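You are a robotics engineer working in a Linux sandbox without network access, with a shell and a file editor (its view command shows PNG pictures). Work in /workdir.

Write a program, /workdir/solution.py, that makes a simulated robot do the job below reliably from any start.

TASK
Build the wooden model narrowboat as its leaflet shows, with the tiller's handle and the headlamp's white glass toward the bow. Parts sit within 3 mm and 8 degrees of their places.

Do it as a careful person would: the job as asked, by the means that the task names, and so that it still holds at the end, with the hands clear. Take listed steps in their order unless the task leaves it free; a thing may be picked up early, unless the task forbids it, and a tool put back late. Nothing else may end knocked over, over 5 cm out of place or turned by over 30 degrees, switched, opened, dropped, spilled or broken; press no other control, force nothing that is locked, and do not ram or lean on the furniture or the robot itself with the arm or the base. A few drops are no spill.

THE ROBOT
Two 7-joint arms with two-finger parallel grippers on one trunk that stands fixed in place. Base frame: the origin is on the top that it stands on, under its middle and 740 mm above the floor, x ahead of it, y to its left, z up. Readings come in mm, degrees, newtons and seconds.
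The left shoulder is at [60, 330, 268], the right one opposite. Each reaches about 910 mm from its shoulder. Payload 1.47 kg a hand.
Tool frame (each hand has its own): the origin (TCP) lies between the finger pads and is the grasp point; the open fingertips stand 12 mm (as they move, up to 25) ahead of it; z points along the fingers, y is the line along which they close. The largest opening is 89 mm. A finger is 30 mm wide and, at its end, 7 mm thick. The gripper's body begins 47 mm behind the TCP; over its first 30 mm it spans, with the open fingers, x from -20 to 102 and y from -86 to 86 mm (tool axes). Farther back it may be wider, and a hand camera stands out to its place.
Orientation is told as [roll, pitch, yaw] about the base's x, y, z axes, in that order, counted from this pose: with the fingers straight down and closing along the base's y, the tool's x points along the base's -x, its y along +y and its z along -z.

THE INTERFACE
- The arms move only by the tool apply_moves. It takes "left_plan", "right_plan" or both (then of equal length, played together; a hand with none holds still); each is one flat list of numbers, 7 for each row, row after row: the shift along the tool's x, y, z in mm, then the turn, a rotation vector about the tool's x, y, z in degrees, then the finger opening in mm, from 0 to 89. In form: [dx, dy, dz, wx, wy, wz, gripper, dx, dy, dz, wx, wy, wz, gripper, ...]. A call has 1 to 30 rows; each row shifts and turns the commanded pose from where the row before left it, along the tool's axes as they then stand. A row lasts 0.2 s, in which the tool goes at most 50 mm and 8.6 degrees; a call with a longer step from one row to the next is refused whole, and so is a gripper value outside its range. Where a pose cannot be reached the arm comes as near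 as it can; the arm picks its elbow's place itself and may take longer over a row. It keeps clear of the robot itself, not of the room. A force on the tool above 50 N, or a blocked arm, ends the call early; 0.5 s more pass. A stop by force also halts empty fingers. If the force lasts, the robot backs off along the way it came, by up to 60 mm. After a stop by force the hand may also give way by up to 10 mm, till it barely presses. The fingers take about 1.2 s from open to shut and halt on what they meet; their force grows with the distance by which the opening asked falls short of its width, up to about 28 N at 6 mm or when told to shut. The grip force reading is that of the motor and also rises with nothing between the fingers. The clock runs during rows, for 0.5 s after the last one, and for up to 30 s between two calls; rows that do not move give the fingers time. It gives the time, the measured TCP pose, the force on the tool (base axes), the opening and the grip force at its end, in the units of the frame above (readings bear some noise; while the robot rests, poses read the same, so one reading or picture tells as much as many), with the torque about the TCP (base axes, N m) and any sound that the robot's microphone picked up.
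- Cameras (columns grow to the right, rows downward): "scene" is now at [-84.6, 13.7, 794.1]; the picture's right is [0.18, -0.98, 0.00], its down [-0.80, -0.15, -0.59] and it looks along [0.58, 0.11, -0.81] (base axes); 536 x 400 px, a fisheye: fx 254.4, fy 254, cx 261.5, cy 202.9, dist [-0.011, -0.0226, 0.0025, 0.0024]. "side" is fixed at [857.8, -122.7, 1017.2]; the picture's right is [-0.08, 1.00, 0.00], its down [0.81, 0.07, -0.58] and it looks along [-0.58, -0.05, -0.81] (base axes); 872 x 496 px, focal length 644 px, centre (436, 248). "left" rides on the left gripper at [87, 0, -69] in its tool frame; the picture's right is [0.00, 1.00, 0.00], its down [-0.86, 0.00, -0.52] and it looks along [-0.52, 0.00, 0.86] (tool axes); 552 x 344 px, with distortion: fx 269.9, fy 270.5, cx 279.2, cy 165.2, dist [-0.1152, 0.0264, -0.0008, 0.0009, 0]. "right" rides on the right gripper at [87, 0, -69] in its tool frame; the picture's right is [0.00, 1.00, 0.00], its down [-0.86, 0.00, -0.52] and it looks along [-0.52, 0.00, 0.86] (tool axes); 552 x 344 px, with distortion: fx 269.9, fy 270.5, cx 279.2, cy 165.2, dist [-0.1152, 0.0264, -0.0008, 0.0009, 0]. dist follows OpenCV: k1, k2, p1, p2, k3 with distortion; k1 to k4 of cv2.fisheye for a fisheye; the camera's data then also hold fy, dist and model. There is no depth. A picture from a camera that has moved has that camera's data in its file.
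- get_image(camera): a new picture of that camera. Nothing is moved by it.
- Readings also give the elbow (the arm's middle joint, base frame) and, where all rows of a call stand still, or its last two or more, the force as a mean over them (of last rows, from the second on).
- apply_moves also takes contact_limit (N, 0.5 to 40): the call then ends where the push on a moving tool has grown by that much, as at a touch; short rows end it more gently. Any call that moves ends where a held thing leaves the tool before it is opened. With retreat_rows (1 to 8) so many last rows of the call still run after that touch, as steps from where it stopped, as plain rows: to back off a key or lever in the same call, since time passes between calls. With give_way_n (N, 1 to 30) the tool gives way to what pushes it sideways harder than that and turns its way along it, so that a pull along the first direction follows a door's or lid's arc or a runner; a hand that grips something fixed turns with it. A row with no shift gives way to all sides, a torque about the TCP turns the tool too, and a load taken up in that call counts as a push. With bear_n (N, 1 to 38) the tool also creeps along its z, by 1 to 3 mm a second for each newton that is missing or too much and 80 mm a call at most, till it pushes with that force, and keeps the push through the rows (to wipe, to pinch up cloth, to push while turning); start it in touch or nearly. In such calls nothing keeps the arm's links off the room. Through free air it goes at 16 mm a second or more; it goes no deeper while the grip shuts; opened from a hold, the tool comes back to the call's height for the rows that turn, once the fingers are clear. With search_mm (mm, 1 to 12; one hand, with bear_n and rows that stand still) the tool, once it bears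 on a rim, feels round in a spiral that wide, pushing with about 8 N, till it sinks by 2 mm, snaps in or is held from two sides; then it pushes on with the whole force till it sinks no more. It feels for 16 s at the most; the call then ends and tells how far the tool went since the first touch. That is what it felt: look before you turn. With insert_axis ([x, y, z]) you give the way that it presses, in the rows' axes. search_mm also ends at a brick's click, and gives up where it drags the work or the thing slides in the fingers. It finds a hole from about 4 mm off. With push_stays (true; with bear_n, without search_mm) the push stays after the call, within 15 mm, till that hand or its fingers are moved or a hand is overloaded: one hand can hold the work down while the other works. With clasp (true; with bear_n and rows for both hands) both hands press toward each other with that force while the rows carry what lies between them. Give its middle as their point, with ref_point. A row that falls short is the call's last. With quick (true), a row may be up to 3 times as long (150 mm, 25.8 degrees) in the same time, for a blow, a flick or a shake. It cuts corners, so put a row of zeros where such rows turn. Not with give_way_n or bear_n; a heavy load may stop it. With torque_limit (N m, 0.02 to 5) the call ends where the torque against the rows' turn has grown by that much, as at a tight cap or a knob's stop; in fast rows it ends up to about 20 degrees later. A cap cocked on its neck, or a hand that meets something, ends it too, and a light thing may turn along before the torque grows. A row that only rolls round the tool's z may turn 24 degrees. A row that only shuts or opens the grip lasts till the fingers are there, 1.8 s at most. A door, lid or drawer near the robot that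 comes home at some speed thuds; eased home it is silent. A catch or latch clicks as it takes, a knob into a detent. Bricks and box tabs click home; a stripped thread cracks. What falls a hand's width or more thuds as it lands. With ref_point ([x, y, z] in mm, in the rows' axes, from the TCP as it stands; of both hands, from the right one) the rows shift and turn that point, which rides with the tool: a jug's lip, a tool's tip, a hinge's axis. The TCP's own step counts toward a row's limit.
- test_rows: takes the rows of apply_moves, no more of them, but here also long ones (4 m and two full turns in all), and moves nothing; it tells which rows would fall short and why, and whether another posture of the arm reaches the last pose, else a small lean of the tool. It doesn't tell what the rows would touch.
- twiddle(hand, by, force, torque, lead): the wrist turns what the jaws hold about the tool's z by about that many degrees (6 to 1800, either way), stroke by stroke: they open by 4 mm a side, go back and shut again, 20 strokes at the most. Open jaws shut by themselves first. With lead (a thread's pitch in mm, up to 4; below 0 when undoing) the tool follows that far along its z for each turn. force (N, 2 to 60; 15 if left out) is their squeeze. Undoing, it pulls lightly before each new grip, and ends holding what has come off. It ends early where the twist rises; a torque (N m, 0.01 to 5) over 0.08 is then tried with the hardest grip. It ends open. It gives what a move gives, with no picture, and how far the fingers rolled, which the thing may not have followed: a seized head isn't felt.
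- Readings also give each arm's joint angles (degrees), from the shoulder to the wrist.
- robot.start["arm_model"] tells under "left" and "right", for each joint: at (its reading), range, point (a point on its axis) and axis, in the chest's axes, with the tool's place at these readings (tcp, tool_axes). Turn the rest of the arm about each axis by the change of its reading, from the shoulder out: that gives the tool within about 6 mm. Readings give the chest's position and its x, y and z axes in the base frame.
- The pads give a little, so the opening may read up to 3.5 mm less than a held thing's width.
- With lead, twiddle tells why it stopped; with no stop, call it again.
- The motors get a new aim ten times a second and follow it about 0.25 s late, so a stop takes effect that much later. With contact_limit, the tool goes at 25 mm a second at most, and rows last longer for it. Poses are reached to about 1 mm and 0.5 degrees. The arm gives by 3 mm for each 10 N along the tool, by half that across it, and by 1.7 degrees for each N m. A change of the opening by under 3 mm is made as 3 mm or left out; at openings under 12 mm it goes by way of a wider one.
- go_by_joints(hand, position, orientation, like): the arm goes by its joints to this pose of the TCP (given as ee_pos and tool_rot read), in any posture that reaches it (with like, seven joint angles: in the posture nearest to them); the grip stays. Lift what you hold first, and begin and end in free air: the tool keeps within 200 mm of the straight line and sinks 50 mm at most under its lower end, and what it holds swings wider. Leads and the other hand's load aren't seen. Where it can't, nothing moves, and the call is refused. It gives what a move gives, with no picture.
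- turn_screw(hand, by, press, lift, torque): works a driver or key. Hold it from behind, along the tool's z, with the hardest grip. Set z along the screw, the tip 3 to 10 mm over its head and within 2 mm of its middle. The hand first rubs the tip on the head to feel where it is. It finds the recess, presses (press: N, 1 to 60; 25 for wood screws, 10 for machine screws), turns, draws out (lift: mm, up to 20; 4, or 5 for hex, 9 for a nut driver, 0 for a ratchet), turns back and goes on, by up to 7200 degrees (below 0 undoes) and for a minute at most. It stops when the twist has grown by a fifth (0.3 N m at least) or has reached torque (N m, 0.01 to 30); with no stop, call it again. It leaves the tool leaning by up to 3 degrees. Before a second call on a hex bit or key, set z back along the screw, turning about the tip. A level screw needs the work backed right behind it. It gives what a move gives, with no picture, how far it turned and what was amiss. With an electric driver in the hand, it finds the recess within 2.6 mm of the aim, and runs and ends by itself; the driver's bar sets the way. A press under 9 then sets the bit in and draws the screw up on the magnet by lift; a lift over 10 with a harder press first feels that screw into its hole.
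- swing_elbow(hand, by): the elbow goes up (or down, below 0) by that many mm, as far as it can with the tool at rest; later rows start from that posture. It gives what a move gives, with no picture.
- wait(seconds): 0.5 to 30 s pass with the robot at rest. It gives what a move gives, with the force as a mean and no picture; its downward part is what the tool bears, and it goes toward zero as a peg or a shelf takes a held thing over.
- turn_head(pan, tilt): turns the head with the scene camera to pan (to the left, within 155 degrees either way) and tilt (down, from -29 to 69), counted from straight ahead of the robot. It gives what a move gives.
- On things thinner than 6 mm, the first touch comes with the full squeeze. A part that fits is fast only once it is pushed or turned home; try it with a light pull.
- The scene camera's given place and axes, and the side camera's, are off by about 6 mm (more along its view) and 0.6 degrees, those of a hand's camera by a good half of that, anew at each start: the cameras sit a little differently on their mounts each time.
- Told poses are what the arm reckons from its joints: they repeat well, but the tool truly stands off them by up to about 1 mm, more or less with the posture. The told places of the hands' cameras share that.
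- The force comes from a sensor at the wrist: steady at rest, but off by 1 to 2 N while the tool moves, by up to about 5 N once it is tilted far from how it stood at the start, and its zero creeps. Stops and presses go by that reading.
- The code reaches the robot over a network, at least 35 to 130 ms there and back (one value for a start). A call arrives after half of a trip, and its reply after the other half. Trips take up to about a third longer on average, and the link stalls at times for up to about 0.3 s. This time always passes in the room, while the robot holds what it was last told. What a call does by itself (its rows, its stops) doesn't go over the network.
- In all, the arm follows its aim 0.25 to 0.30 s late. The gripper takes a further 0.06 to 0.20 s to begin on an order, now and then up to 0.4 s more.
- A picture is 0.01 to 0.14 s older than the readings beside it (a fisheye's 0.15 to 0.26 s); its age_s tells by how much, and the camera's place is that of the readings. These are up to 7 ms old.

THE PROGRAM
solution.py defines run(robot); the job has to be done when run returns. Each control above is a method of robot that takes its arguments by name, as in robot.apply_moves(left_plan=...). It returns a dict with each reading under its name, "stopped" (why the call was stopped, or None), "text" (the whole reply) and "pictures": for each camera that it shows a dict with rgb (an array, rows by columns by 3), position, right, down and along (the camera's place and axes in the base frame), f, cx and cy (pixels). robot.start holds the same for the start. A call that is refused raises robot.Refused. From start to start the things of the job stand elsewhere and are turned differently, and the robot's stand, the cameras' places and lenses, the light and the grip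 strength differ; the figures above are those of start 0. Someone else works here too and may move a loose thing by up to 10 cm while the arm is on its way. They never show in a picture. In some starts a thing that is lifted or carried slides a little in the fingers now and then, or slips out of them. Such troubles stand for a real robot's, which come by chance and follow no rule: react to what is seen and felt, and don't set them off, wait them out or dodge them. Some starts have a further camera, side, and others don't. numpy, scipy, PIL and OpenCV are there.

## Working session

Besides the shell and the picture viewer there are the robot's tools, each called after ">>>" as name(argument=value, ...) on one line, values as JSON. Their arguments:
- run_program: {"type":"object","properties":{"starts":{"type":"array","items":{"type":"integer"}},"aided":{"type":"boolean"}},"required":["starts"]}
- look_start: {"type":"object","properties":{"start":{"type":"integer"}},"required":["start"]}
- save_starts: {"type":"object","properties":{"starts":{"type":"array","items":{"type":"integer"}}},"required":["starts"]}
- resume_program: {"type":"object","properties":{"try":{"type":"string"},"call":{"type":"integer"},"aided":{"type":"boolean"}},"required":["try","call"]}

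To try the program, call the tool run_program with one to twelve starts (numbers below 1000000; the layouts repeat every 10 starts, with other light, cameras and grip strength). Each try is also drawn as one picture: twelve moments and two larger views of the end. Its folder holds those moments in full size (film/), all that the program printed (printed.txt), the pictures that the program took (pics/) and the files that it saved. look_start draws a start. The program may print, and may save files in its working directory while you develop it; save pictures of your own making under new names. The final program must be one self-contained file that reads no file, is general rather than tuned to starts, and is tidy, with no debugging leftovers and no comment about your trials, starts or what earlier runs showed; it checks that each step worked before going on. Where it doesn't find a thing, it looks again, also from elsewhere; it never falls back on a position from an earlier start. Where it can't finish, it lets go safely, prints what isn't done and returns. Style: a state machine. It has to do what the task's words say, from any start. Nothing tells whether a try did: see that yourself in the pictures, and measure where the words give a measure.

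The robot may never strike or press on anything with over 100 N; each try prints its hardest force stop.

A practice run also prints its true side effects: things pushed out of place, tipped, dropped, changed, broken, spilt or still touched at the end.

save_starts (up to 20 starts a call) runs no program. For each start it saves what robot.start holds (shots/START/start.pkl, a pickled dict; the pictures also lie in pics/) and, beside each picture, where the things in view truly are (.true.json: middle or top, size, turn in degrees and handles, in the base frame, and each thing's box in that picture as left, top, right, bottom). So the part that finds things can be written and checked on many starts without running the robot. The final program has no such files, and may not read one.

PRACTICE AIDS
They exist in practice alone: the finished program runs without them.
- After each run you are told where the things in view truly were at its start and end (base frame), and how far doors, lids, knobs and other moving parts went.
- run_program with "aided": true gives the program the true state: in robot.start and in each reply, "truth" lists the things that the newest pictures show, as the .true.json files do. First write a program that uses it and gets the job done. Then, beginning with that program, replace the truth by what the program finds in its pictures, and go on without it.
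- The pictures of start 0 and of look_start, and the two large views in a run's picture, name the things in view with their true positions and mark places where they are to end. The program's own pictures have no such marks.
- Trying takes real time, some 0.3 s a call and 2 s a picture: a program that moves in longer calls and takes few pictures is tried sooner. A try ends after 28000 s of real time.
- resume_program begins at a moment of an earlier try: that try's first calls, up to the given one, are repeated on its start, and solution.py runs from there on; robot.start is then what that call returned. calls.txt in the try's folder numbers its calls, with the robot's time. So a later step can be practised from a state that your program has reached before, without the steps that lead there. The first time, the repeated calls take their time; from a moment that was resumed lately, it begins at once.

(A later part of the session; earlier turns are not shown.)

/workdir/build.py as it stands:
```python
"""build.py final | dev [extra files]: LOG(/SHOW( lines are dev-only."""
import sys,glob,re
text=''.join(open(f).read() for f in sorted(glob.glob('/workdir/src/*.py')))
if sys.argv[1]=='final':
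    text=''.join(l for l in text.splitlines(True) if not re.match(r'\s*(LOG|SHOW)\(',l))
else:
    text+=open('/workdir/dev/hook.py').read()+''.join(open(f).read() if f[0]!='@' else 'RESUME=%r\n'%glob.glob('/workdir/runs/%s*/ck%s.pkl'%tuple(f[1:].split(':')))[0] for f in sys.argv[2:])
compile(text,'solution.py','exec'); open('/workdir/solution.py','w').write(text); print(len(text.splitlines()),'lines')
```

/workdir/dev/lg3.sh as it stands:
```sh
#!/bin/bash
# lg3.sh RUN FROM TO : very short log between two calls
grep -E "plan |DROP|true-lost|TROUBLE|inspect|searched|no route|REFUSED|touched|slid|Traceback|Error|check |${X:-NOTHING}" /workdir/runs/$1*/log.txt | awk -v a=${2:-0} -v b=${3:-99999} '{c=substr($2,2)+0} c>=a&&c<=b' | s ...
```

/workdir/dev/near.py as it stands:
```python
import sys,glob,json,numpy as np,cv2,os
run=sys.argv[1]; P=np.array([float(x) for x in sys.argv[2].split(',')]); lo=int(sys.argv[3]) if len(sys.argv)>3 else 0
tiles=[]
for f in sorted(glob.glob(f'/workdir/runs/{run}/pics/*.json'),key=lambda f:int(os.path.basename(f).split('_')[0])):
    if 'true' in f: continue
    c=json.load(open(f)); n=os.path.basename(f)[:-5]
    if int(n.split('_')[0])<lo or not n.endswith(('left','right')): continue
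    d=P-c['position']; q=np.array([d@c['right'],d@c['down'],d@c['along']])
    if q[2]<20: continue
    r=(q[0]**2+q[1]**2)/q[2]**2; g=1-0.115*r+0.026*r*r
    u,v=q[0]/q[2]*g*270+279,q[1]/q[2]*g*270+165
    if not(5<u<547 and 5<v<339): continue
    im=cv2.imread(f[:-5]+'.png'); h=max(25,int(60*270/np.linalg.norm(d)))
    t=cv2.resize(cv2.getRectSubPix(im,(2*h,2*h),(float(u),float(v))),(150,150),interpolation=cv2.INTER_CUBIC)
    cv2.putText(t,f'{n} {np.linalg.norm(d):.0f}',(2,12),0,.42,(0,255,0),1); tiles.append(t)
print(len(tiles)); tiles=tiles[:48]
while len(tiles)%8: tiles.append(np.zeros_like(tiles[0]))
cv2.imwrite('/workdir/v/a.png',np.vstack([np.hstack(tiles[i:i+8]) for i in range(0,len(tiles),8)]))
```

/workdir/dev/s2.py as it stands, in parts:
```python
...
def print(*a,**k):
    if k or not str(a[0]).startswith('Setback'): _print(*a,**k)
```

View /workdir/v/a.png

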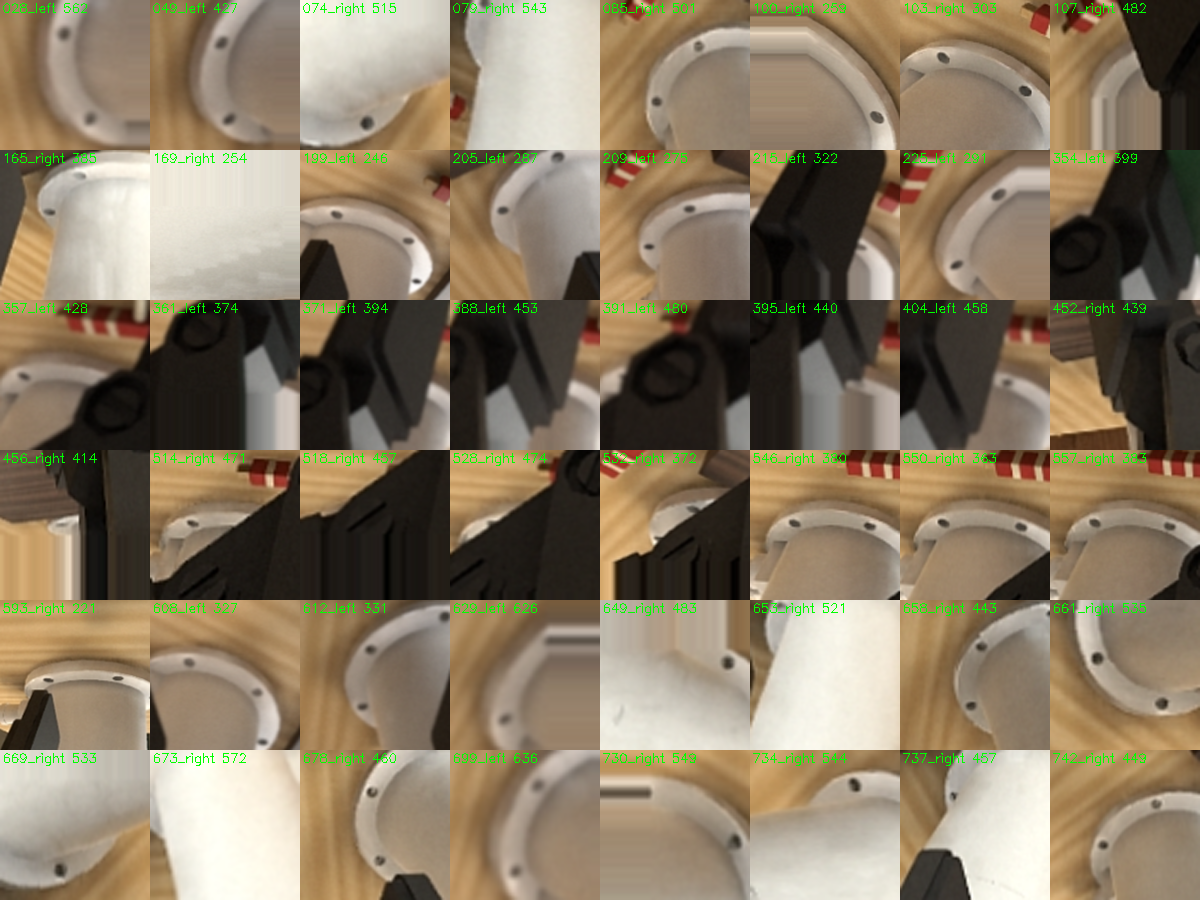

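```bash
cd /workdir; python - <<'EOF'
import json,glob,os,numpy as np
run='runs/052_start8261'
calls=[l.split() for l in open(run+'/calls.txt')]
# long gaps = planning
prev=0
for c in calls:
    try: n,t=int(c[0]),float(c[1])
    except: continue
    if t-prev>18: print(n,prev,t,c[3])
    prev=t
EOF
ls runs/052_start8261/film; sed -n 1844,2262p solution.py
```

```text
89 154.0 176.1 go_by_joints
385 708.0 727.1 go_by_joints
403 754.4 774.1 go_by_joints
421 801.1 820.0 go_by_joints
439 847.5 867.7 go_by_joints
458 909.6 932.1 apply_moves
661 1259.4 1284.8 go_by_joints
00_0s.png
01_52s.png
02_105s.png
03_145s.png
04_257s.png
05_425s.png
06_647s.png
07_868s.png
08_1092s.png
09_1285s.png
10_1584s.png
11_1929s.png
# ---------------------------------------------------------------- planning how to move a part

PAD_SETBACK = 1.4  # the pads end this far behind the fingertips
STAND_OFF, LIFT, HOVER = 55.0, 45.0, 14.0
REGRASP = 15.0  # the cost of taking a part once more


@dataclasses.dataclass(eq=False)
class Hold:
    """A way to hold a part."""
    flaw: float
    pinch: Pinch  # None for shifting it with shut fingers
    tool: np.ndarray  # the tool's pose in the part's frame
    feel: float = 0.0  # how far shut fingers feel downward for it from there


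@dataclasses.dataclass(eq=False)
class Stop:
    """One end of a plan: where the part is, and how the arm works there."""
    cost: float
    pose: np.ndarray
    opening: float
    way: np.ndarray  # the direction in which the open fingers get clear of the part
    posture: np.ndarray = None


@dataclasses.dataclass(eq=False)
class Plan:
    """How one arm takes a part and where it sets it down."""
    cost: float
    arm: Arm
    hold: Hold
    take: Stop
    leave: Stop
    inserted: bool  # whether the part goes into its seat, and not only to a handier place

    def tool(self, stop):
        return stop.pose @ self.hold.tool


def loosened(width):
    """The opening at which a part that is so wide is let go."""
    return width + np.clip(0.6 * width, 4.8, 8)


def finger_places(pinch, axes, floors):
    """Yields how poorly and where the tool, turned to `axes` in the part's frame, can grip a pinch.

    After the best place come others, to either side of it and less deep, for where room is short.
    `floors` lists the planes, as upward direction and level, that the fingertips have to stay above.
    """
    least, most = np.array(pinch.least, float), np.array(pinch.most, float)
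    middle, sides = (least + most) / 2, most - least > 1
    patch = np.stack(np.meshgrid(*map(np.linspace, least, most, np.where(sides, 27 // sides.sum() ** 2 + 2, 1))), -1)
    patch = (patch.reshape(-1, 3) - middle) @ axes
    tips = np.mgrid[-16:16.1:1, 0:1, -14:22:0.5].reshape(3, -1).T
    behind = tips[:, None, 2] - PAD_SETBACK - patch[:, 2]
    inside = np.minimum(PAD_HALF_WIDTH - abs(tips[:, None, 0] - patch[:, 0]), np.minimum(behind, PAD_LENGTH - behind))
    covered = np.clip(inside / 3, 0, 1).mean(1)
    span = covered ** (1 / sides.sum()) * np.linalg.norm(most - least)
    half = np.array([PAD_HALF_WIDTH, pinch.width / 2 + 7, 0])
    heights = np.array([(middle + tips @ axes.T) @ up - abs(up @ axes) @ half - level for up, level in floors])
    flaws = 160 / (span + 1e-6) + 10 * (1 - covered) + 0.4 * (np.clip(4.5 - heights, 0, None) ** 2).sum(0)
    flaws[(heights.min(0) < 1) | (span < 3)] = np.inf
    flaws += 0.1 * abs(tips[:, 0]) + 0.05 * tips[:, 2]
    aside, _, deeper = (tips - tips[flaws.argmin()]).T
    for penalty, allowed in ((0, True), (14, aside >= 5), (14, aside <= -5), (14, deeper <= -10)):
        costs = np.where(allowed, flaws + penalty, np.inf)
        if costs.min() < flaws.min() + 30:
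            yield costs.min(), frame(middle + axes @ (tips[costs.argmin()] - Z * tip_reach(pinch.width)), axes)


def floor_under(kind, pose):
    """The plane that a part rests on, in its own frame: upward direction and level."""
    sunk = pose[2, 2] > 0.99 and pose[2, 3] > BOARD_HEIGHT - 3
    return pose[2, :3], 0.0 if sunk else (kind.shape.corners @ pose[2, :3]).min()


def holds(pinches, floors):
    """Yields the ways to hold a part that goes from one floor to another."""
    (up, _), (later_up, _) = floors
    for pinch in pinches:
        if abs(pinch.axis @ up) < 0.75 and abs(pinch.axis @ later_up) < 0.45:
            for side, lean in itertools.product((1, -1), range(-75, 76, 15)):
                ahead = carry(turn(pinch.axis * lean), unit(pinch.axis * (up @ pinch.axis) - up))
                if ahead @ later_up < 0.03:
                    axes = np.c_[np.cross(side * pinch.axis, ahead), side * pinch.axis, ahead]
                    for flaw, tool in finger_places(pinch, axes, floors + pinch.ledges):
                        yield Hold(5 * pinch.flaw + flaw, pinch, tool)


def rough_pinches(kind, pose):
    """Pinches from all round, square to its faces or not: good enough to bring a part into the open."""
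    shape, up = kind.shape, pose[2, :3]
    half = abs(up) * np.ptp(shape.corners @ up) / 2
    for heading in range(0, 180, 15):
        axis, across = (carry(turn(Z * heading), [X, Y]) @ pose[:3, :3])
        points = shape.skin - shape.centre
        reach = points[abs(points @ across) < PAD_HALF_WIDTH + 2] @ axis
        middle = shape.centre + axis * (reach.min() + reach.max()) / 2
        if np.ptp(reach) < WIDEST - 10:
            yield Pinch(axis, np.ptp(reach), middle - half, middle + half, 8, rough=True)


def unhandiness(tool, aiming=False):
    """A cost for how far a tool leans, and for how flat its camera looks at what it holds or is `aiming` at."""
    elevation = 90 - angle_between(tool[:3, :3] @ CAMERA_PLACE, Z)
    if elevation < 4 and aiming:
        return np.inf
    return (angle_between(tool[:3, 2], -Z) / 17) ** 2 + 0.6 * max(0, 37 - elevation)


def crowding(tools, opening, solids, wanted=6.0):
    """A cost for how little room the hand has in some poses, floors aside; infinite where it would touch."""
    blades, body = hand_points(round(opening))
    hand, spare, tight = np.vstack([blades, body]), np.repeat([0, 3], [len(blades), len(body)]), []
    for tool in tools:
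        points = carry(tool, hand)
        gaps = points[:, 2] - spare
        if gaps.min() < 0.5 or (gaps := clearance(solids, points, 9) - spare).min() < 0.5:
            return np.inf
        tight.append(points[gaps < wanted])
    tight = np.vstack(tight)
    return 1.5 * max(0, wanted - clearance(solids, tight + 3.5 * Z, 9).min()) ** 1.5 if len(tight) else 0.0


def along(tool, way, distances):
    return [frame(way * distance) @ tool for distance in distances]


def cheapest(choices):
    return min(filter(None, choices), key=lambda choice: choice.cost, default=None)


class Site:
    """Poses of a part, all with the same side up, any of which will do as one end of a plan."""

    def __init__(self, shape, poses, judge):
        self.poses, self.stops = poses, {}
        solids = functools.cache(lambda k: moved(shape.solids, poses[k]))
        self.judge = functools.cache(lambda k, hold: judge(poses[k], solids(k), hold))


class Planner:
    """Finds the handiest way to bring a loose part to its seat, or else to where that is possible."""

    def __init__(self, bench, thing, seat, barred):
        self.bench, self.kind, self.barred = bench, thing.kind, barred
        self.pose = rested(thing.kind, thing.pose)
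        self.solids, self.coarse = bench.surroundings(thing), bench.obstacles(thing)
        self.clutter = TRUNK + [solid for solid in self.coarse if self.kind is not ROOF or solid not in bench.holders]
        self.seat = self.target([seat @ spin for spin in self.kind.turns])
        # A square peg also goes in askew, and its part can then be taken again from above.
        self.askew = [self.target([seat @ spin]) for spin in QUARTERS[1:] if self.kind in (TILLER, LAMP)]
        self.podiums = [self.target(poses) for poses in self.podium_poses()]
        self.sockets = self.seat, *self.askew
        self.reseating = functools.cache(lambda site: self.best(self.source(site.poses[0]), self.seat, patience=1))
        self.known_holds = {}

    def podium_poses(self):
        """Yields where to put a bow board that lies flat, so that it can then be taken in a way that seats it.

        Laid on the narrow bow, it lets the fingers reach down beside it. Else it is stood on its peg.
        """
        hull, built = self.bench.hull.pose, [part.kind for part in self.bench.built]
        if self.kind is BOW_BOARD and LAMP not in built:
            yield from ([hull @ frame((162, 0, DECK + 4)) @ turn(Y * 90) @ spin] for spin in self.kind.turns)
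        if self.kind is BOW_BOARD and ROOF in built:
            for x, level in (145, DECK), (48, ROOF_TOP):
                yield [hull @ flat(x, 0, heading, level + 9) for heading in range(0, 360, 15)]

    def taking(self, pose, own, hold):
        """The Stop for taking the part, whose solids are `own`, and the tool poses that it needs; or None."""
        tool, width = pose @ hold.tool, hold.pinch.width
        path = along(tool, -tool[:3, 2], (0, 18, 36, STAND_OFF))
        for spare, penalty in ((7.5, 0), (4, 6)):
            opening = min(width + 2 * spare, WIDEST)
            cost = penalty + crowding(path, opening, self.solids + own, min(spare, 6))
            if cost < np.inf and (cost := cost + crowding(along(tool, Z, (0, 15, 30)), width, self.solids, 4)) < np.inf:
                return Stop(cost, pose, opening, -tool[:3, 2]), [path[-1], tool, raised(tool, LIFT)]
        return None

    def leaving(self, pose, own, hold):
        """The same for setting the part down."""
        tool, opening = pose @ hold.tool, loosened(hold.pinch.width)
        cost = crowding(along(tool, Z, (0, 12, 25)), hold.pinch.width, self.solids)
        for way in (unit(Z - tool[:3, 2]), -tool[:3, 2], Z) if cost < np.inf else ():
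            path = along(tool, way, (0, 10, 22, 36, STAND_OFF))
            stop = Stop(cost + crowding(path, opening, self.solids + own, 3.5), pose, opening, way)
            if stop.cost < np.inf:
                return stop, [raised(tool, LIFT), tool, path[-1]]
        return None

    def alike(self, pose):
        """The pose, and the others that an upright round part cannot be told from."""
        upright = self.kind.folds == ROUND and abs(pose[2, 2]) > 0.9999
        return [pose @ spin for spin in self.kind.turns] if upright else [pose]

    def source(self, pose, rough=False):
        return Site(self.kind.shape, [pose] if rough else self.alike(pose), self.taking)

    def target(self, poses):
        return Site(self.kind.shape, poses, self.leaving)

    def stops(self, arm, site, hold, most, postures):
        """Yields stops at up to so many poses of a site, the likeliest first, in up to so many postures each."""
        tools, tries = np.array(site.poses) @ hold.tool, most + 8
        for k in np.argsort(arm.strains(tools)) if len(tools) > 2 else range(len(tools)):
            barred = any(who is arm and max(gap_between(tools[k], other)) < 8 for who, other in self.barred)
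            if most and tries and not barred and site.judge(k, hold):
                stop, path = site.judge(k, hold)
                found = arm.postures(path, self.coarse, stop.opening)[:postures]
                most, tries = most - bool(found), tries - 1
                for cost, posture in found:
                    yield dataclasses.replace(stop, cost=stop.cost + 0.25 * cost, posture=posture)

    def options(self, source, target, pinches):
        """The holds for going from one site to another, each with its least cost, cheapest first."""
        start, end = source.poses[0], target.poses[0]
        floors = floor_under(self.kind, start), floor_under(self.kind, end)
        headroom = round(min(floors[0][1] + start[2, 3], 20))  # beside a narrow support, the fingers can go lower
        key = tuple(pinches), headroom, tuple(np.hstack([*floors[0], *floors[1]]).round(2))
        if key not in self.known_holds:
            self.known_holds[key] = list(holds(pinches, floors))
            if headroom > 8 and start[2, 2] < 0.99:
                self.known_holds[key] += holds(pinches, ((floors[0][0], floors[0][1] - headroom), floors[1]))
        aiming = target in self.sockets
        options = [(hold.flaw + unhandiness(start @ hold.tool) + unhandiness(end @ hold.tool, aiming), hold)
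                   for hold in self.known_holds[key]]
        return sorted((option for option in options if option[0] < np.inf), key=lambda option: option[0])

    def best(self, source, target, pinches=None, patience=4):
        """The best plan from one site to another, or None."""
        plans = []
        for least, hold in self.options(source, target, pinches or self.kind.pinches):
            if len(plans) >= patience or any(plan.cost < least + 10 for plan in plans):
                break
            for arm in self.bench.arms:
                key = arm, hold
                for site in source, target:
                    if key not in site.stops and all(end.stops.get(key, True) for end in (source, target)):
                        site.stops[key] = cheapest(self.stops(arm, site, hold, 2, 1))
                take, leave = source.stops.get(key), target.stops.get(key)
                if take and leave:
                    cost = least + take.cost + leave.cost + 2 * (arm is not self.bench.active)
                    plans.append(Plan(cost, arm, hold, take, leave, target in self.sockets))
        return cheapest(plans)

    def onto_boat(self, pose, patience):
        """The best plan from a pose to the seat, or failing that to where it is upright on the boat; or None."""
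        source = self.source(pose)
        plan = self.best(source, self.seat, patience=patience)
        if plan or (pose[2, 2] > 0.99 and pose[2, 3] > DECK - 5):
            return plan
        return cheapest(dataclasses.replace(plan, cost=plan.cost + REGRASP + self.reseating(site).cost)
                        for site in self.askew + self.podiums
                        if self.reseating(site) and (plan := self.best(source, site, patience=patience)))

    def clearings(self):
        """Open places on the table, the roomiest and handiest first."""
        right, left = self.bench.span
        spots = np.mgrid[120:481:15, max(right + 30, -420):min(left - 15, 420):15, 8:9].reshape(3, -1).T
        axis = spots + np.outer((-1, -0.5, 0, 0.5, 1), Y)[:, None] * max(0, self.kind.shape.radius - 38)
        room = np.minimum(clearance(self.clutter, axis, 150, -np.inf),
                          clearance(self.bench.background(), axis + 70 * Z, 150, -np.inf)).min(0)
        columns = np.min([np.linalg.norm(spots - arm.column[0], axis=1) for arm in self.bench.arms], axis=0)
        distance = np.linalg.norm(spots - self.pose[:3, 3], axis=1)
        worth = np.minimum(room, 110) + 0.4 * np.minimum(columns, 290) - 0.03 * distance
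        worth[room < min(self.kind.shape.radius + 14, 50)] = -np.inf
        for _ in range(4):
            if worth.max() > -np.inf:
                spot = spots[worth.argmax()]
                yield spot * [1, 1, 0]
                worth[np.linalg.norm(spots - spot, axis=1) < 110] = -np.inf

    def has_room(self, pose):
        points = carry(pose, self.kind.shape.edge[::3])
        right, left = self.bench.span
        brim = max(30, 0.8 * self.kind.shape.radius)
        return (clearance(self.clutter, points, 15, -np.inf).min() > 10
                and right - brim < points[:, 1].min() and points[:, 1].max() < left + brim)

    def shifts(self):
        """Yields ways to put the part down elsewhere: its site now, the pinches, and its pose as let go and after."""
        kind, sides = self.kind, [Thing(self.kind, rest).pose for rest in self.kind.stands]
        tilts = [min(angle_between(carry(spin, side[2, :3]), self.pose[2, :3]) for spin in kind.turns)
                 for side in sides]
        same = kind.grounded(self.pose) if min(tilts) < 1 else sides[np.argmin(tilts)]
        source = self.source(self.pose)
        yield source, kind.pinches, same, same
        yield from ((source, kind.pinches, side, side) for side, tilt in zip(sides, tilts) if tilt > min(tilts))
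        for topple in kind.topples:
            before = kind.lying(topple.before)
            after = kind.grounded(swing(before[:3, :3] @ topple.after, -Z) @ before)
            yield source, topple.pinches, Thing(kind, before).pose, Thing(kind, after).pose
        yield self.source(self.pose, rough=True), tuple(rough_pinches(kind, self.pose)), same, same

    def detour(self):
        """A plan that brings the part to where it can be seated from.

        Failing that, one that leaves it more upright, or at least in the open and turned another way.
        """
        plans, spots, random = [], list(self.clearings()), self.bench.active.random
        for source, pinches, *sides in self.shifts():
            before, after = (frame(-carry(side, self.kind.shape.centre) * [1, 1, 0]) @ side for side in sides)

            def plan_to(places, patience=4):
                poses = [place @ before for place in places]
                return poses and self.best(source, self.target(poses), pinches, patience)

            for spot in spots:
                places = [flat(*spot[:2], heading) for heading in random.permutation(range(0, 360, 30))]
                places = [place for place in places if self.has_room(place @ after)]
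                if not (plan := plan_to(places[:2], 1) or plan_to(places, 1)):
                    continue
                plans.append(dataclasses.replace(plan, cost=plan.cost + random.uniform(1000, 1040) - 300 * after[2, 2]))
                sequels = [sequel.cost if (sequel := self.onto_boat(place @ after, 1)) else np.inf for place in places]
                handy = ([*itertools.compress(places, np.less(sequels, min(sequels) + more))] for more in (12, 60))
                if plan := next(filter(None, map(plan_to, handy)), None):
                    plans.append(dataclasses.replace(plan, cost=plan.cost + REGRASP + min(sequels)))
                    break
            if any(plan.cost < 190 for plan in plans):
                break
        return cheapest(plans)

    def ways_out(self, lengths):
        """The few shifts over the table that bring the part furthest into the open."""
        (right, left), shape = self.bench.span, self.kind.shape
        skin = carry(self.pose, shape.skin[::len(shape.skin) // 300 + 1])

        def openness(shift):
            gaps = clearance(self.solids, skin + np.linspace(0 * Z, shift, 9)[:, None], FAR, -np.inf)
            x, y, _ = carry(self.pose, shape.centre) + shift
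            outside = max(0, 60 - x, right - y, y - left)
            above = clearance(self.solids, skin + shift + 70 * Z, FAR, -np.inf)
            return ((gaps[-1] + above).mean() / 2 - 100 * (gaps.min() < min(gaps[0].min(), 1.5) - 1) - outside
                    - 0.03 * np.linalg.norm(shift))

        headings = yaw_of(self.bench.hull.pose) + np.arange(0, 360, 15)
        shifts = [max((carry(turn(Z * heading), X * length) for length in lengths), key=openness)
                  for heading in headings]
        return sorted(shifts, key=openness)[:-4:-1]

    def presses(self):
        """Yields shifts, each with the holds in which the shut fingertips press on the part and draw it along."""
        skin, centre = carry(self.pose, self.kind.shape.skin), carry(self.pose, self.kind.shape.centre)
        top = skin[np.argmax(skin[:, 2] - 0.35 * np.linalg.norm((skin - centre)[:, :2], axis=1))]
        leans = [0 * Y] + [axis * angle for angle in (15, -15, 30, -30, 45, -45, 60, -60) for axis in (Y, X)]
        lengths = [24 if self.kind.folds == ROUND else 40]  # a round part soon rolls out
        for shift, lean in itertools.product(self.ways_out(lengths), leans):
            yield shift, [self.shut_on(top, turn(Z * heading) @ tool_pose((0, 0, 0), lean), 8)
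                          for heading in range(0, 360, 30)]

    def pushes(self):
        """The same for pushing it from behind."""
        skin, centre = carry(self.pose, self.kind.shape.skin), carry(self.pose, self.kind.shape.centre)
        for shift, lean in itertools.product(self.ways_out((40,) if self.kind.small else (50, 90, 130)), (0, 20, 40)):
            way, side = unit(shift), unit(np.cross(Z, shift))
            rear = ((skin - centre)[abs((skin - centre) @ side) < PAD_HALF_WIDTH] @ way).min()
            tip = centre + way * (rear - 20) - Z * min(12, centre[2] - skin[:, 2].min() - 2.5)
            upright = frame((0, 0, 0), np.c_[way, side, Z]) @ turn(Y * -lean)
            yield shift + 8 * way, [self.shut_on(tip, upright @ spin @ tool_pose((0, 0, 0), 0 * Z), 0)
                                    for spin in QUARTERS]

    def shut_on(self, point, facing, feel):
        """The hold with shut fingers that are turned as `facing` is and have their lowest spot at a point."""
        lowest = np.sign(-facing[2, :3].round(3)) * (PAD_HALF_WIDTH, 7, tip_reach(0))
        return Hold(0, None, inverse(self.pose) @ frame(point) @ facing @ frame(-lowest), feel)

    def drag(self):
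        """A plan to shift a part that cannot be gripped toward the open, with shut fingers; or None."""
        manners = [self.presses(), self.pushes()]
        for shift, choices in itertools.chain(*manners[::1 if self.kind.small and len(self.barred) % 3 < 2 else -1]):
            def judge(pose, own, hold):
                path = along(pose @ hold.tool, shift, (0, 0.25, 0.5, 0.75, 1))
                path = [raised(path[0], STAND_OFF), *path, raised(path[-1], STAND_OFF)]
                cost = crowding(path, 0, self.solids, 4) + (0 if hold.feel else crowding(path[:2], 0, own, 2))
                return (Stop(cost, pose, 0, Z), path) if cost < np.inf else None

            site, goal = Site(self.kind.shape, [self.pose], judge), frame(shift) @ self.pose
            plans = [Plan(stop.cost, arm, hold, stop, dataclasses.replace(stop, pose=goal), False)
                     for arm in self.bench.arms for hold in choices for stop in self.stops(arm, site, hold, 1, 1)]
            if plans:
                return cheapest(plans)
        return None

    def shorten(self, plan):
        """Chooses the plan's ends so that the part is carried a short way. Returns whether there is a way."""
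        arm, hold = plan.arm, plan.hold
        sites = (self.source(plan.take.pose, hold.pinch.rough),
                 self.target([plan.leave.pose @ spin for spin in self.kind.turns[:ROUND if plan.inserted else 1]]))
        ends = [[stop, *self.stops(arm, site, hold, 10, 3)] for stop, site in zip((plan.take, plan.leave), sites)]

        def effort(pair):
            return pair[0].cost + pair[1].cost + 0.1 * Router.SWEEP @ abs(pair[0].posture - pair[1].posture)

        plan.take, plan.leave = min(itertools.product(*ends), key=effort)
        lifted = arm.chain.solve(raised(plan.tool(plan.take), LIFT), plan.take.posture, rounds=8)[0][0]
        hand = hand_outline(hold.pinch.width, carry(inverse(hold.tool), self.kind.shape.edge[::4]))
        return Router(arm, lifted, plan.leave.posture, self.coarse, hand).route(200) is not None

    def plan(self):
        with self.bench.planning():
            for _ in range(4):
                plan = self.onto_boat(self.pose, 4)
                if not plan or plan.cost > 130:
                    plan = cheapest([plan, self.detour()])
                if not plan:
                    plugged = self.kind.tippy and self.pose[2, 2] > 0.99
                    return None if plugged else self.drag()
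                if self.shorten(plan):
                    return plan
                self.barred.append((plan.arm, plan.tool(plan.leave)))
                for site in *self.sockets, *self.podiums:
                    site.stops.clear()
        return None


# ---------------------------------------------------------------- the job
```

```bash
cd /workdir; cat > dev/s10.py <<'EOF'
def STOP(job,state): return len(job.bench.seated)>=5 or time.time()-_T0>2400
EOF
python build.py dev dev/s10.py; python dev/near.py 052_start8261 97,-151,7 330
```

```text
2873 lines
71
```

>>> run_program(starts=[8261], aided=true)

```text
start 8261: the program ran to its end; ended at 688 s after 391 calls; force stops 0; side effects: none; picture: runs/053_start8261/film.png
truly, at the start (base frame, mm): model hull middle [205.0, 80.0, 26.0], turned -90.0 degrees; red cabin middle [408.0, 454.0, 21.0], turned -66.0 degrees; blue cabin middle [282.0, 543.0, 17.0], turned -70.0 degrees; green cabin middle [229.0, 377.0, 21.0], turned -15.0 degrees; cabin roof middle [322.0, 109.0, 21.0], turned 87.0 degrees; model chimney middle [97.0, -151.0, 7.0], turned 116.0 degrees; model water can middle [322.0, -56.0, 10.0], turned -78.0 degrees; mushroom vent middle [372.0, -215.0, 12.0], turned -169.0 degrees; mushroom vent middle [58.0, -229.0, 12.0], turned -53.0 degrees; model life ring middle [330.0, -410.0, 5.0], turned 158.0 degrees; model tiller middle [367.0, -281.0, 6.0], turned 168.0 degrees; bow board middle [207.0, -379.0, 32.0], turned -92.0 degrees; model headlamp middle [110.0, -41.0, 18.0], turned 164.0 degrees; black relay middle [570.0, -220.0, 26.0], turned 0.0 degrees; large orange fuse middle [624.0, -165.0, 23.0], turned -90.0 degrees; large blue fuse middle [624.0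, -205.0, 23.0], turned -90.0 degrees
truly, at the end (base frame, mm): model hull middle [205.0, 80.0, 26.0], turned -90.0 degrees; red cabin middle [205.0, 185.0, 63.0], turned -90.0 degrees; blue cabin middle [205.0, 124.0, 59.0], turned -90.0 degrees; green cabin middle [205.0, 38.0, 63.0], turned -90.0 degrees; cabin roof middle [205.0, 99.0, 84.0], turned -90.0 degrees; model chimney middle [205.0, 206.0, 98.0], turned 69.0 degrees; model water can middle [322.0, -56.0, 10.0], turned -78.0 degrees; mushroom vent middle [372.0, -215.0, 12.0], turned -169.0 degrees; mushroom vent middle [58.0, -229.0, 12.0], turned -53.0 degrees; model life ring middle [330.0, -410.0, 5.0], turned 158.0 degrees; model tiller middle [367.0, -281.0, 6.0], turned 168.0 degrees; bow board middle [207.0, -379.0, 32.0], turned -92.0 degrees; model headlamp middle [110.0, -41.0, 18.0], turned 164.0 degrees; roof rest middle [331.0, 66.0, 6.0], turned -90.0 degrees; model boat leaflet middle [489.0, 127.0, 133.0], turned -92.0 degrees
```

```bash
cd /workdir; python build.py final; X="sight|stock" bash dev/lg3.sh 053_start8261 300
```

```text
2773 lines
c309 check [0.1 -0.3 -0.1] (0.2 0.5)
c309 plan roof@[321 108 20]t0m0.8 left 24 seat 58 0.0 0.1
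c316 sight 0.9 0.7 [321 107 20] (0.7 0.2)
c320 sight 0.8 [321 107 20] (0.2 0.2)
c351 check [-0.4 -0.0 -0.4] (0.6 0.2)
c351 plan chimney@[96 -151 7.6]t90m0.6 left 59 seat 13 0.0 89
c357 sight 0.7 [97 -151 6.8] (0.4 1.6)
c361 sight 0.8 [97 -151 7.5] (0.8 0.0)
c391 check [-0.0 -0.0 -0.5] (0.6 1.4)
```

```bash
cd /workdir; ls runs/052_start8261/pics | grep png | sort -n | awk -F_ '$1>375 && $1<560' | tr '\n' ' '; sed -n 372,400p runs/052_start8261/calls.txt | cut -c1-60 | tr '\n' ';'; python - <<'EOF'
import cv2,numpy as np,glob,os
fs=sorted(glob.glob('/workdir/runs/052_start8261/pics/*.png'),key=lambda f:int(os.path.basename(f).split('_')[0]))
fs=[f for f in fs if 385<int(os.path.basename(f).split('_')[0])<560][:24]
t=[]
for f in fs:
    im=cv2.resize(cv2.imread(f),(331,206),interpolation=cv2.INTER_AREA); cv2.putText(im,os.path.basename(f)[:-4],(2,14),0,.5,(0,255,0),1); t.append(im)
while len(t)%4: t.append(np.zeros_like(t[0]))
cv2.imwrite('/workdir/v/a.png',np.vstack([np.hstack(t[i:i+4]) for i in range(0,len(t),4)]))
EOF
```

```text
383_left.png 386_left.png 390_left.png 399_left.png 405_left.png 409_left.png 414_left.png 418_left.png 422_left.png 427_left.png 431_left.png 435_left.png 438_left.png 441_left.png 446_left.png 450_left.png 454_left.png 457_left.png 460_left.png 465_left.png 469_left.png 473_left.png 476_left.png 479_left.png 484_left.png 488_left.png 492_left.png 495_left.png 498_left.png 503_left.png 507_left.png 515_left.png 519_left.png 536_left.png 543_left.png 547_left.png 550_left.png 553_left.png 556_left.png 559_left.png 372 691.7 s go_by_joints;373 694.7 s go_by_joints;374 695.9 s wait;375 696.0 s get_image;376 697.4 s go_by_joints;377 700.3 s go_by_joints;378 701.4 s go_by_joints;379 702.6 s wait;380 702.7 s get_image;381 705.6 s go_by_joints;382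 706.8 s go_by_joints;383 707.9 s wait;384 708.0 s get_image;385 727.1 s go_by_joints;386 728.3 s wait;387 728.5 s get_image;388 731.5 s go_by_joints;389 732.6 s wait;390 732.8 s get_image;391 740.9 s go_by_joints;392 742.0 s wait;393 742.2 s get_image;394 743.6 s go_by_joints;395 746.5 s go_by_joints;396 747.8 s go_by_joints;397 749.0 s wait;398 749.1 s get_image;399 752.1 s go_by_joints;400 753.1 s go_by_joints;
```

View /workdir/v/a.png

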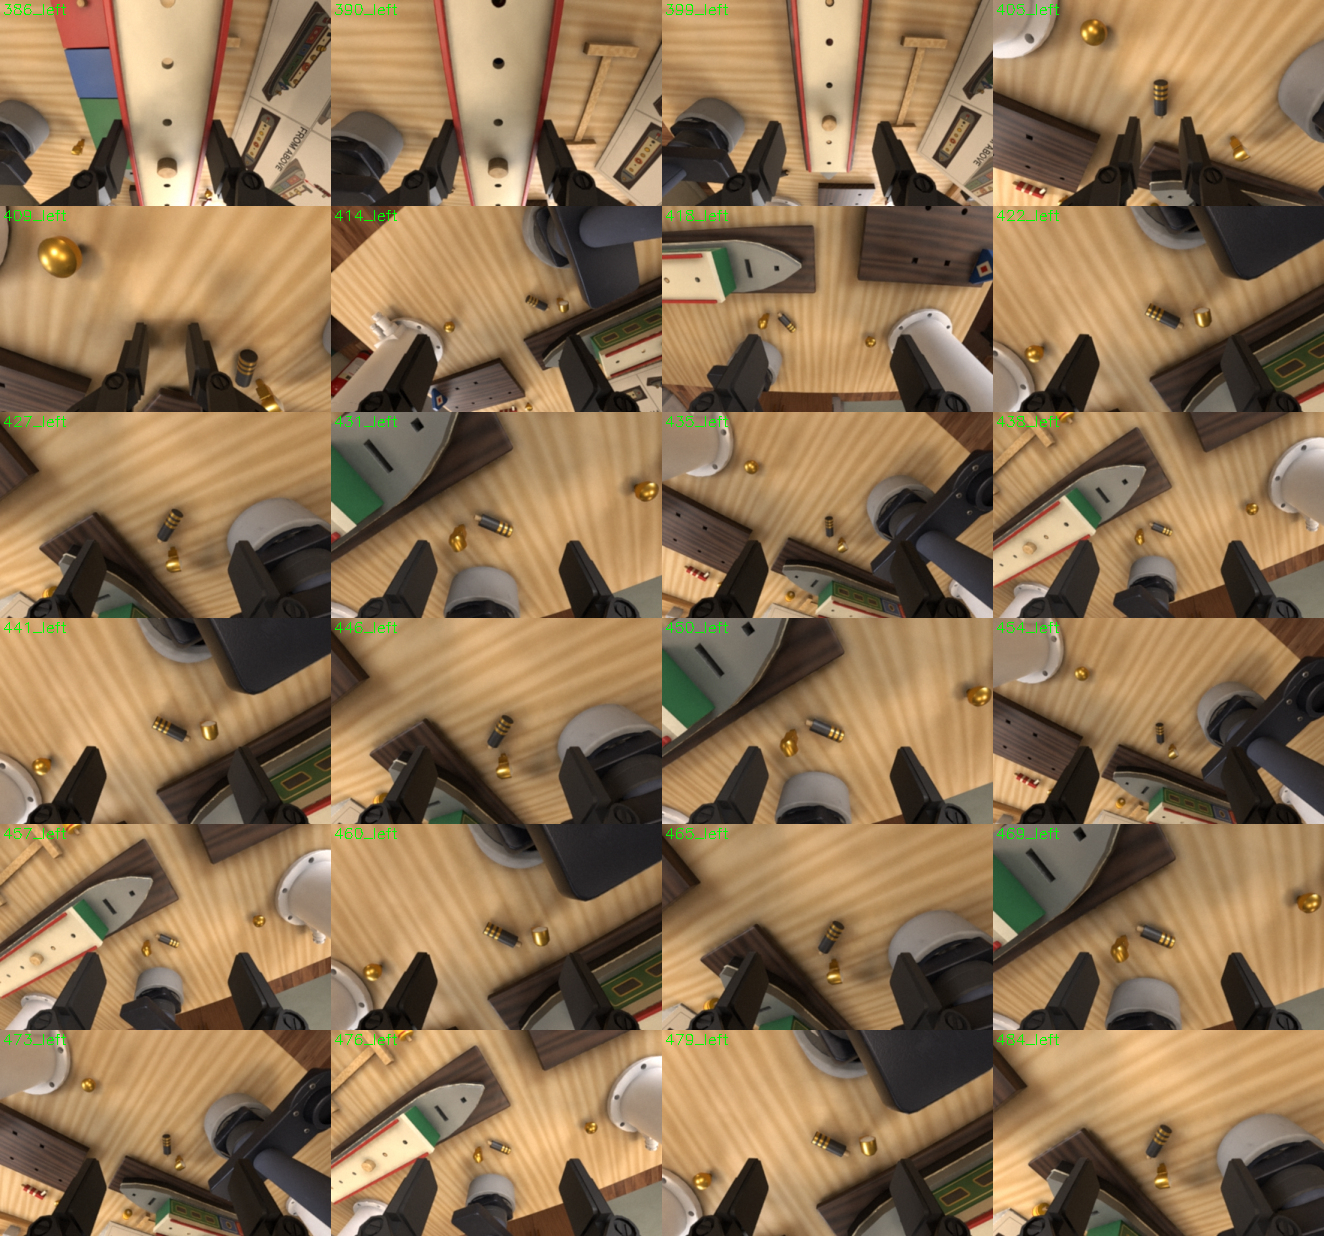

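```bash
cd /workdir; head -c 1500 dev/env3.py; for f in dev/p7.py dev/q10.py dev/q9.py; do echo "--- $f"; head -c 1800 $f; done
```

```text
exec(open('/workdir/dev/env.py').read())
import json,types,re
from PIL import Image
class Rb:
    Refused=Exception
def ck(run,n=None):
    d=glob.glob(f'/workdir/runs/{run}*')[0]
    if n is None: n=min(int(re.findall(r'ck(\d+)',f)[0]) for f in glob.glob(d+'/ck*.pkl'))
    K={k.name:k for k in PARTS+FIXTURES}
    class U(pickle.Unpickler):
        def persistent_load(s,p): return Rb() if p[0]=='robot' else K[p[1]] if p[0]=='kind' else State[p[1]] if p[0]=='state' else globals()[p[1]]
    return U(open(f'{d}/ck{n}.pkl','rb')).load()[0]
def LOG(*a): pass
SHOW=LOG
def picnames(run):
    return sorted((f[:-4] for f in glob.glob(f'/workdir/runs/{run}*/pics/*.png') if re.search(r'_(left|right).png',f) and '/000_' not in f and os.path.exists(f[:-4]+'.json')),key=lambda n:int(os.path.basename(n).split("_")[0]))
def load(name,job,opening=89):
    p=json.load(open(name+'.json')); p['rgb']=np.array(Image.open(name+'.png').convert('RGB'))
    arm=job.bench.arms[name.endswith('right')]
    return View(p,job.bench.cameras[arm],opening)
def truth(layout):
    T=[]
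    for f in glob.glob(f'/workdir/shots/{layout}/pics/*.true.json')+glob.glob(f'/workdir/shots/{10+layout}/pics/*.true.json'):
        for t in json.load(open(f))['things']:
            t.pop('box',None)
            if t not in T: T.append(t)
    return T
def before(run,c,n):
    d=glob.glob(f'/workdir/runs/{run}*')[0]; c-=sum(1 for l in open(d+'/log.txt') if 'REFUSED' in l and int(l.split()[1][1:])<=c)
    k=sum(1 for l in open(--- dev/p7.py
"""why no push: p7.py LAYOUT SIDE"""
import sys; A=sys.argv[1:]; sys.argv=sys.argv[:1]; __name__='x'
exec(open('/workdir/dev/p1.py').read())
for st in map(int,A[0].split(',')):
  for side in map(float,A[1].split(',')):
    step=3; kind=ROOF; rest=ROOF.stands[2]
    rng=np.random.default_rng(st); B=world(10+st,rng); attach(B); out=[]
    for s in range(step+1): B.loose.remove(t0:=next(t for t in B.loose if t.kind is STEPS[s][0]))
    B.seated=set(range(step)); B.place_boat(B.hull.pose)
    for _ in range(300):
        P=B.hull.pose@flat(-20+rng.normal(0,10+_/3),side+rng.normal(0,5+_/10),rng.normal(0,6)+180*rng.integers(2))@frame(-carry(rest,kind.shape.centre)*[1,1,0])@rest
        P=raised(P,REST_HEIGHT*(clearance(B.holders,carry(P,kind.shape.edge),table=-np.inf).min()<0))
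        if clearance([s for s in B.obstacles() if s not in B.holders]+TRUNK,carry(P,kind.shape.edge),table=-np.inf).min()>4: break
    th=Thing(kind,P); B.loose.append(th)
    print(st,'hull',B.hull.pose[:2,3].round(),round(yaw_of(B.hull.pose)),'roof',th.centre.round(),round(yaw_of(P)),'span',np.round(B.span),'leaf',B.fixtures[LEAFLET].pose[:2,3].round(),'peg',B.fixtures[PEG_BOARD].pose[:2,3].round())
    pl=Planner(B,th,B.seat(step),[])
    with B.planning():
        for shift,choices in pl.pushes():
            o=[]
            for hold in choices:
                path = along(pl.pose @ hold.tool, shift, (0, 0.25, 0.5, 0.75, 1)); path = [raised(path[0], STAND_OFF), *path, raised(path[-1], STAND_OFF)]
                o.append((round(min(crowding(path,0,pl.solids,4),99)),round(min(99,crowding(path[:2],0,th.solids,2))),''.join(a.hand[0] for a in B.arms if a.postures(path,pl.coarse,0))))
            print(shift.round(),path[1][:3,3].round(),o)
--- dev/q10.py
exec(open('/workdir/dev/env3.py').read())
for run in sys.argv[1:]:
    J=ckat(run,99999); B=J.bench; V=[load(n,J) for n in picnames(run)[-7:]]
    for th in B.built:
        if th.kind in (TILLER,LAMP):
            scr=solids_of(B.things(th)); W=seeing(V[1:],th.kind,th.pose); out=[]
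            for w in [W]+[[x] for x in W]:
                out.append(' '.join('%.2f'%merit_of(th.kind.shape,refine(th.kind.shape,th.pose@s,w,stiffness(1.5,3),scr,(6,4,2.5,1.5,1.5)).pose,w,scr) for s in QUARTERS))
            print(run,th.kind.name[:4],' | '.join(out))
--- dev/q9.py
exec(open('/workdir/dev/env3.py').read())
for run in ('019_start42','019_start41','016_start31','013_start20'):
    try: J=ck(run)
    except Exception as e: print(run,e); continue
    B=J.bench
    for c in B.cameras.values(): c.table_tints=[]
    N=picnames(run); V=[load(n,J) for n in N[:18]]; far=[v for v in V if v.pose[2,3]>330][:8]
    for th in B.loose:
        if th.kind is ROOF:
            scr=solids_of(B.things(th))
            for s in (0,180):
                P=th.pose@turn(Z*s); t=sharpen(ROOF,P,seeing(far,ROOF,P),scr); out=[f'{t.merit:.2f}']
                for n in N[18:]:
                    p=json.load(open(n+'.json'))
                    if p['position'][2]<170 and p['position'][2]>120 and np.linalg.norm(np.array(p['position'][:2])-th.centre[:2])<110 and len(out)<4:
                        v=load(n,J,73); f=refine(ROOF.shape,P,[v],stiffness((4,4,.6),(.4,.4,3)),scr,(12,7,4.5,3,2,1.5,1.5)); out.append(f'{os.path.basename(n)}:{merit_of(ROOF.shape,f.pose,[v],scr):.2f}/{f.support:.2f}')
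                print(run,s,int(yaw_of(P)),*out)
        if th.kind is LAMP:
            scr=solids_of(B.things(th)); W=[]
            for n in N[18:60]:
                p=json.load(open(n+'.json'))
                if p['position'][2]<200 and np.linalg.norm(np.array(p['position'])-th.centre)<190: W.append(load(n,J))
            W=seeing(W,LAMP,th.pose)
            print(run,'lamp',int(yaw_of(th.pose)),len(W),[(s,round(sharpen(LAMP,th.pose@turn(Z*s),W,scr).merit,2),[round(sharpen(LAMP,th.pose@turn(Z*s),[w],scr).merit,2) for w in W]) for s in (0,90,180,270)])
```

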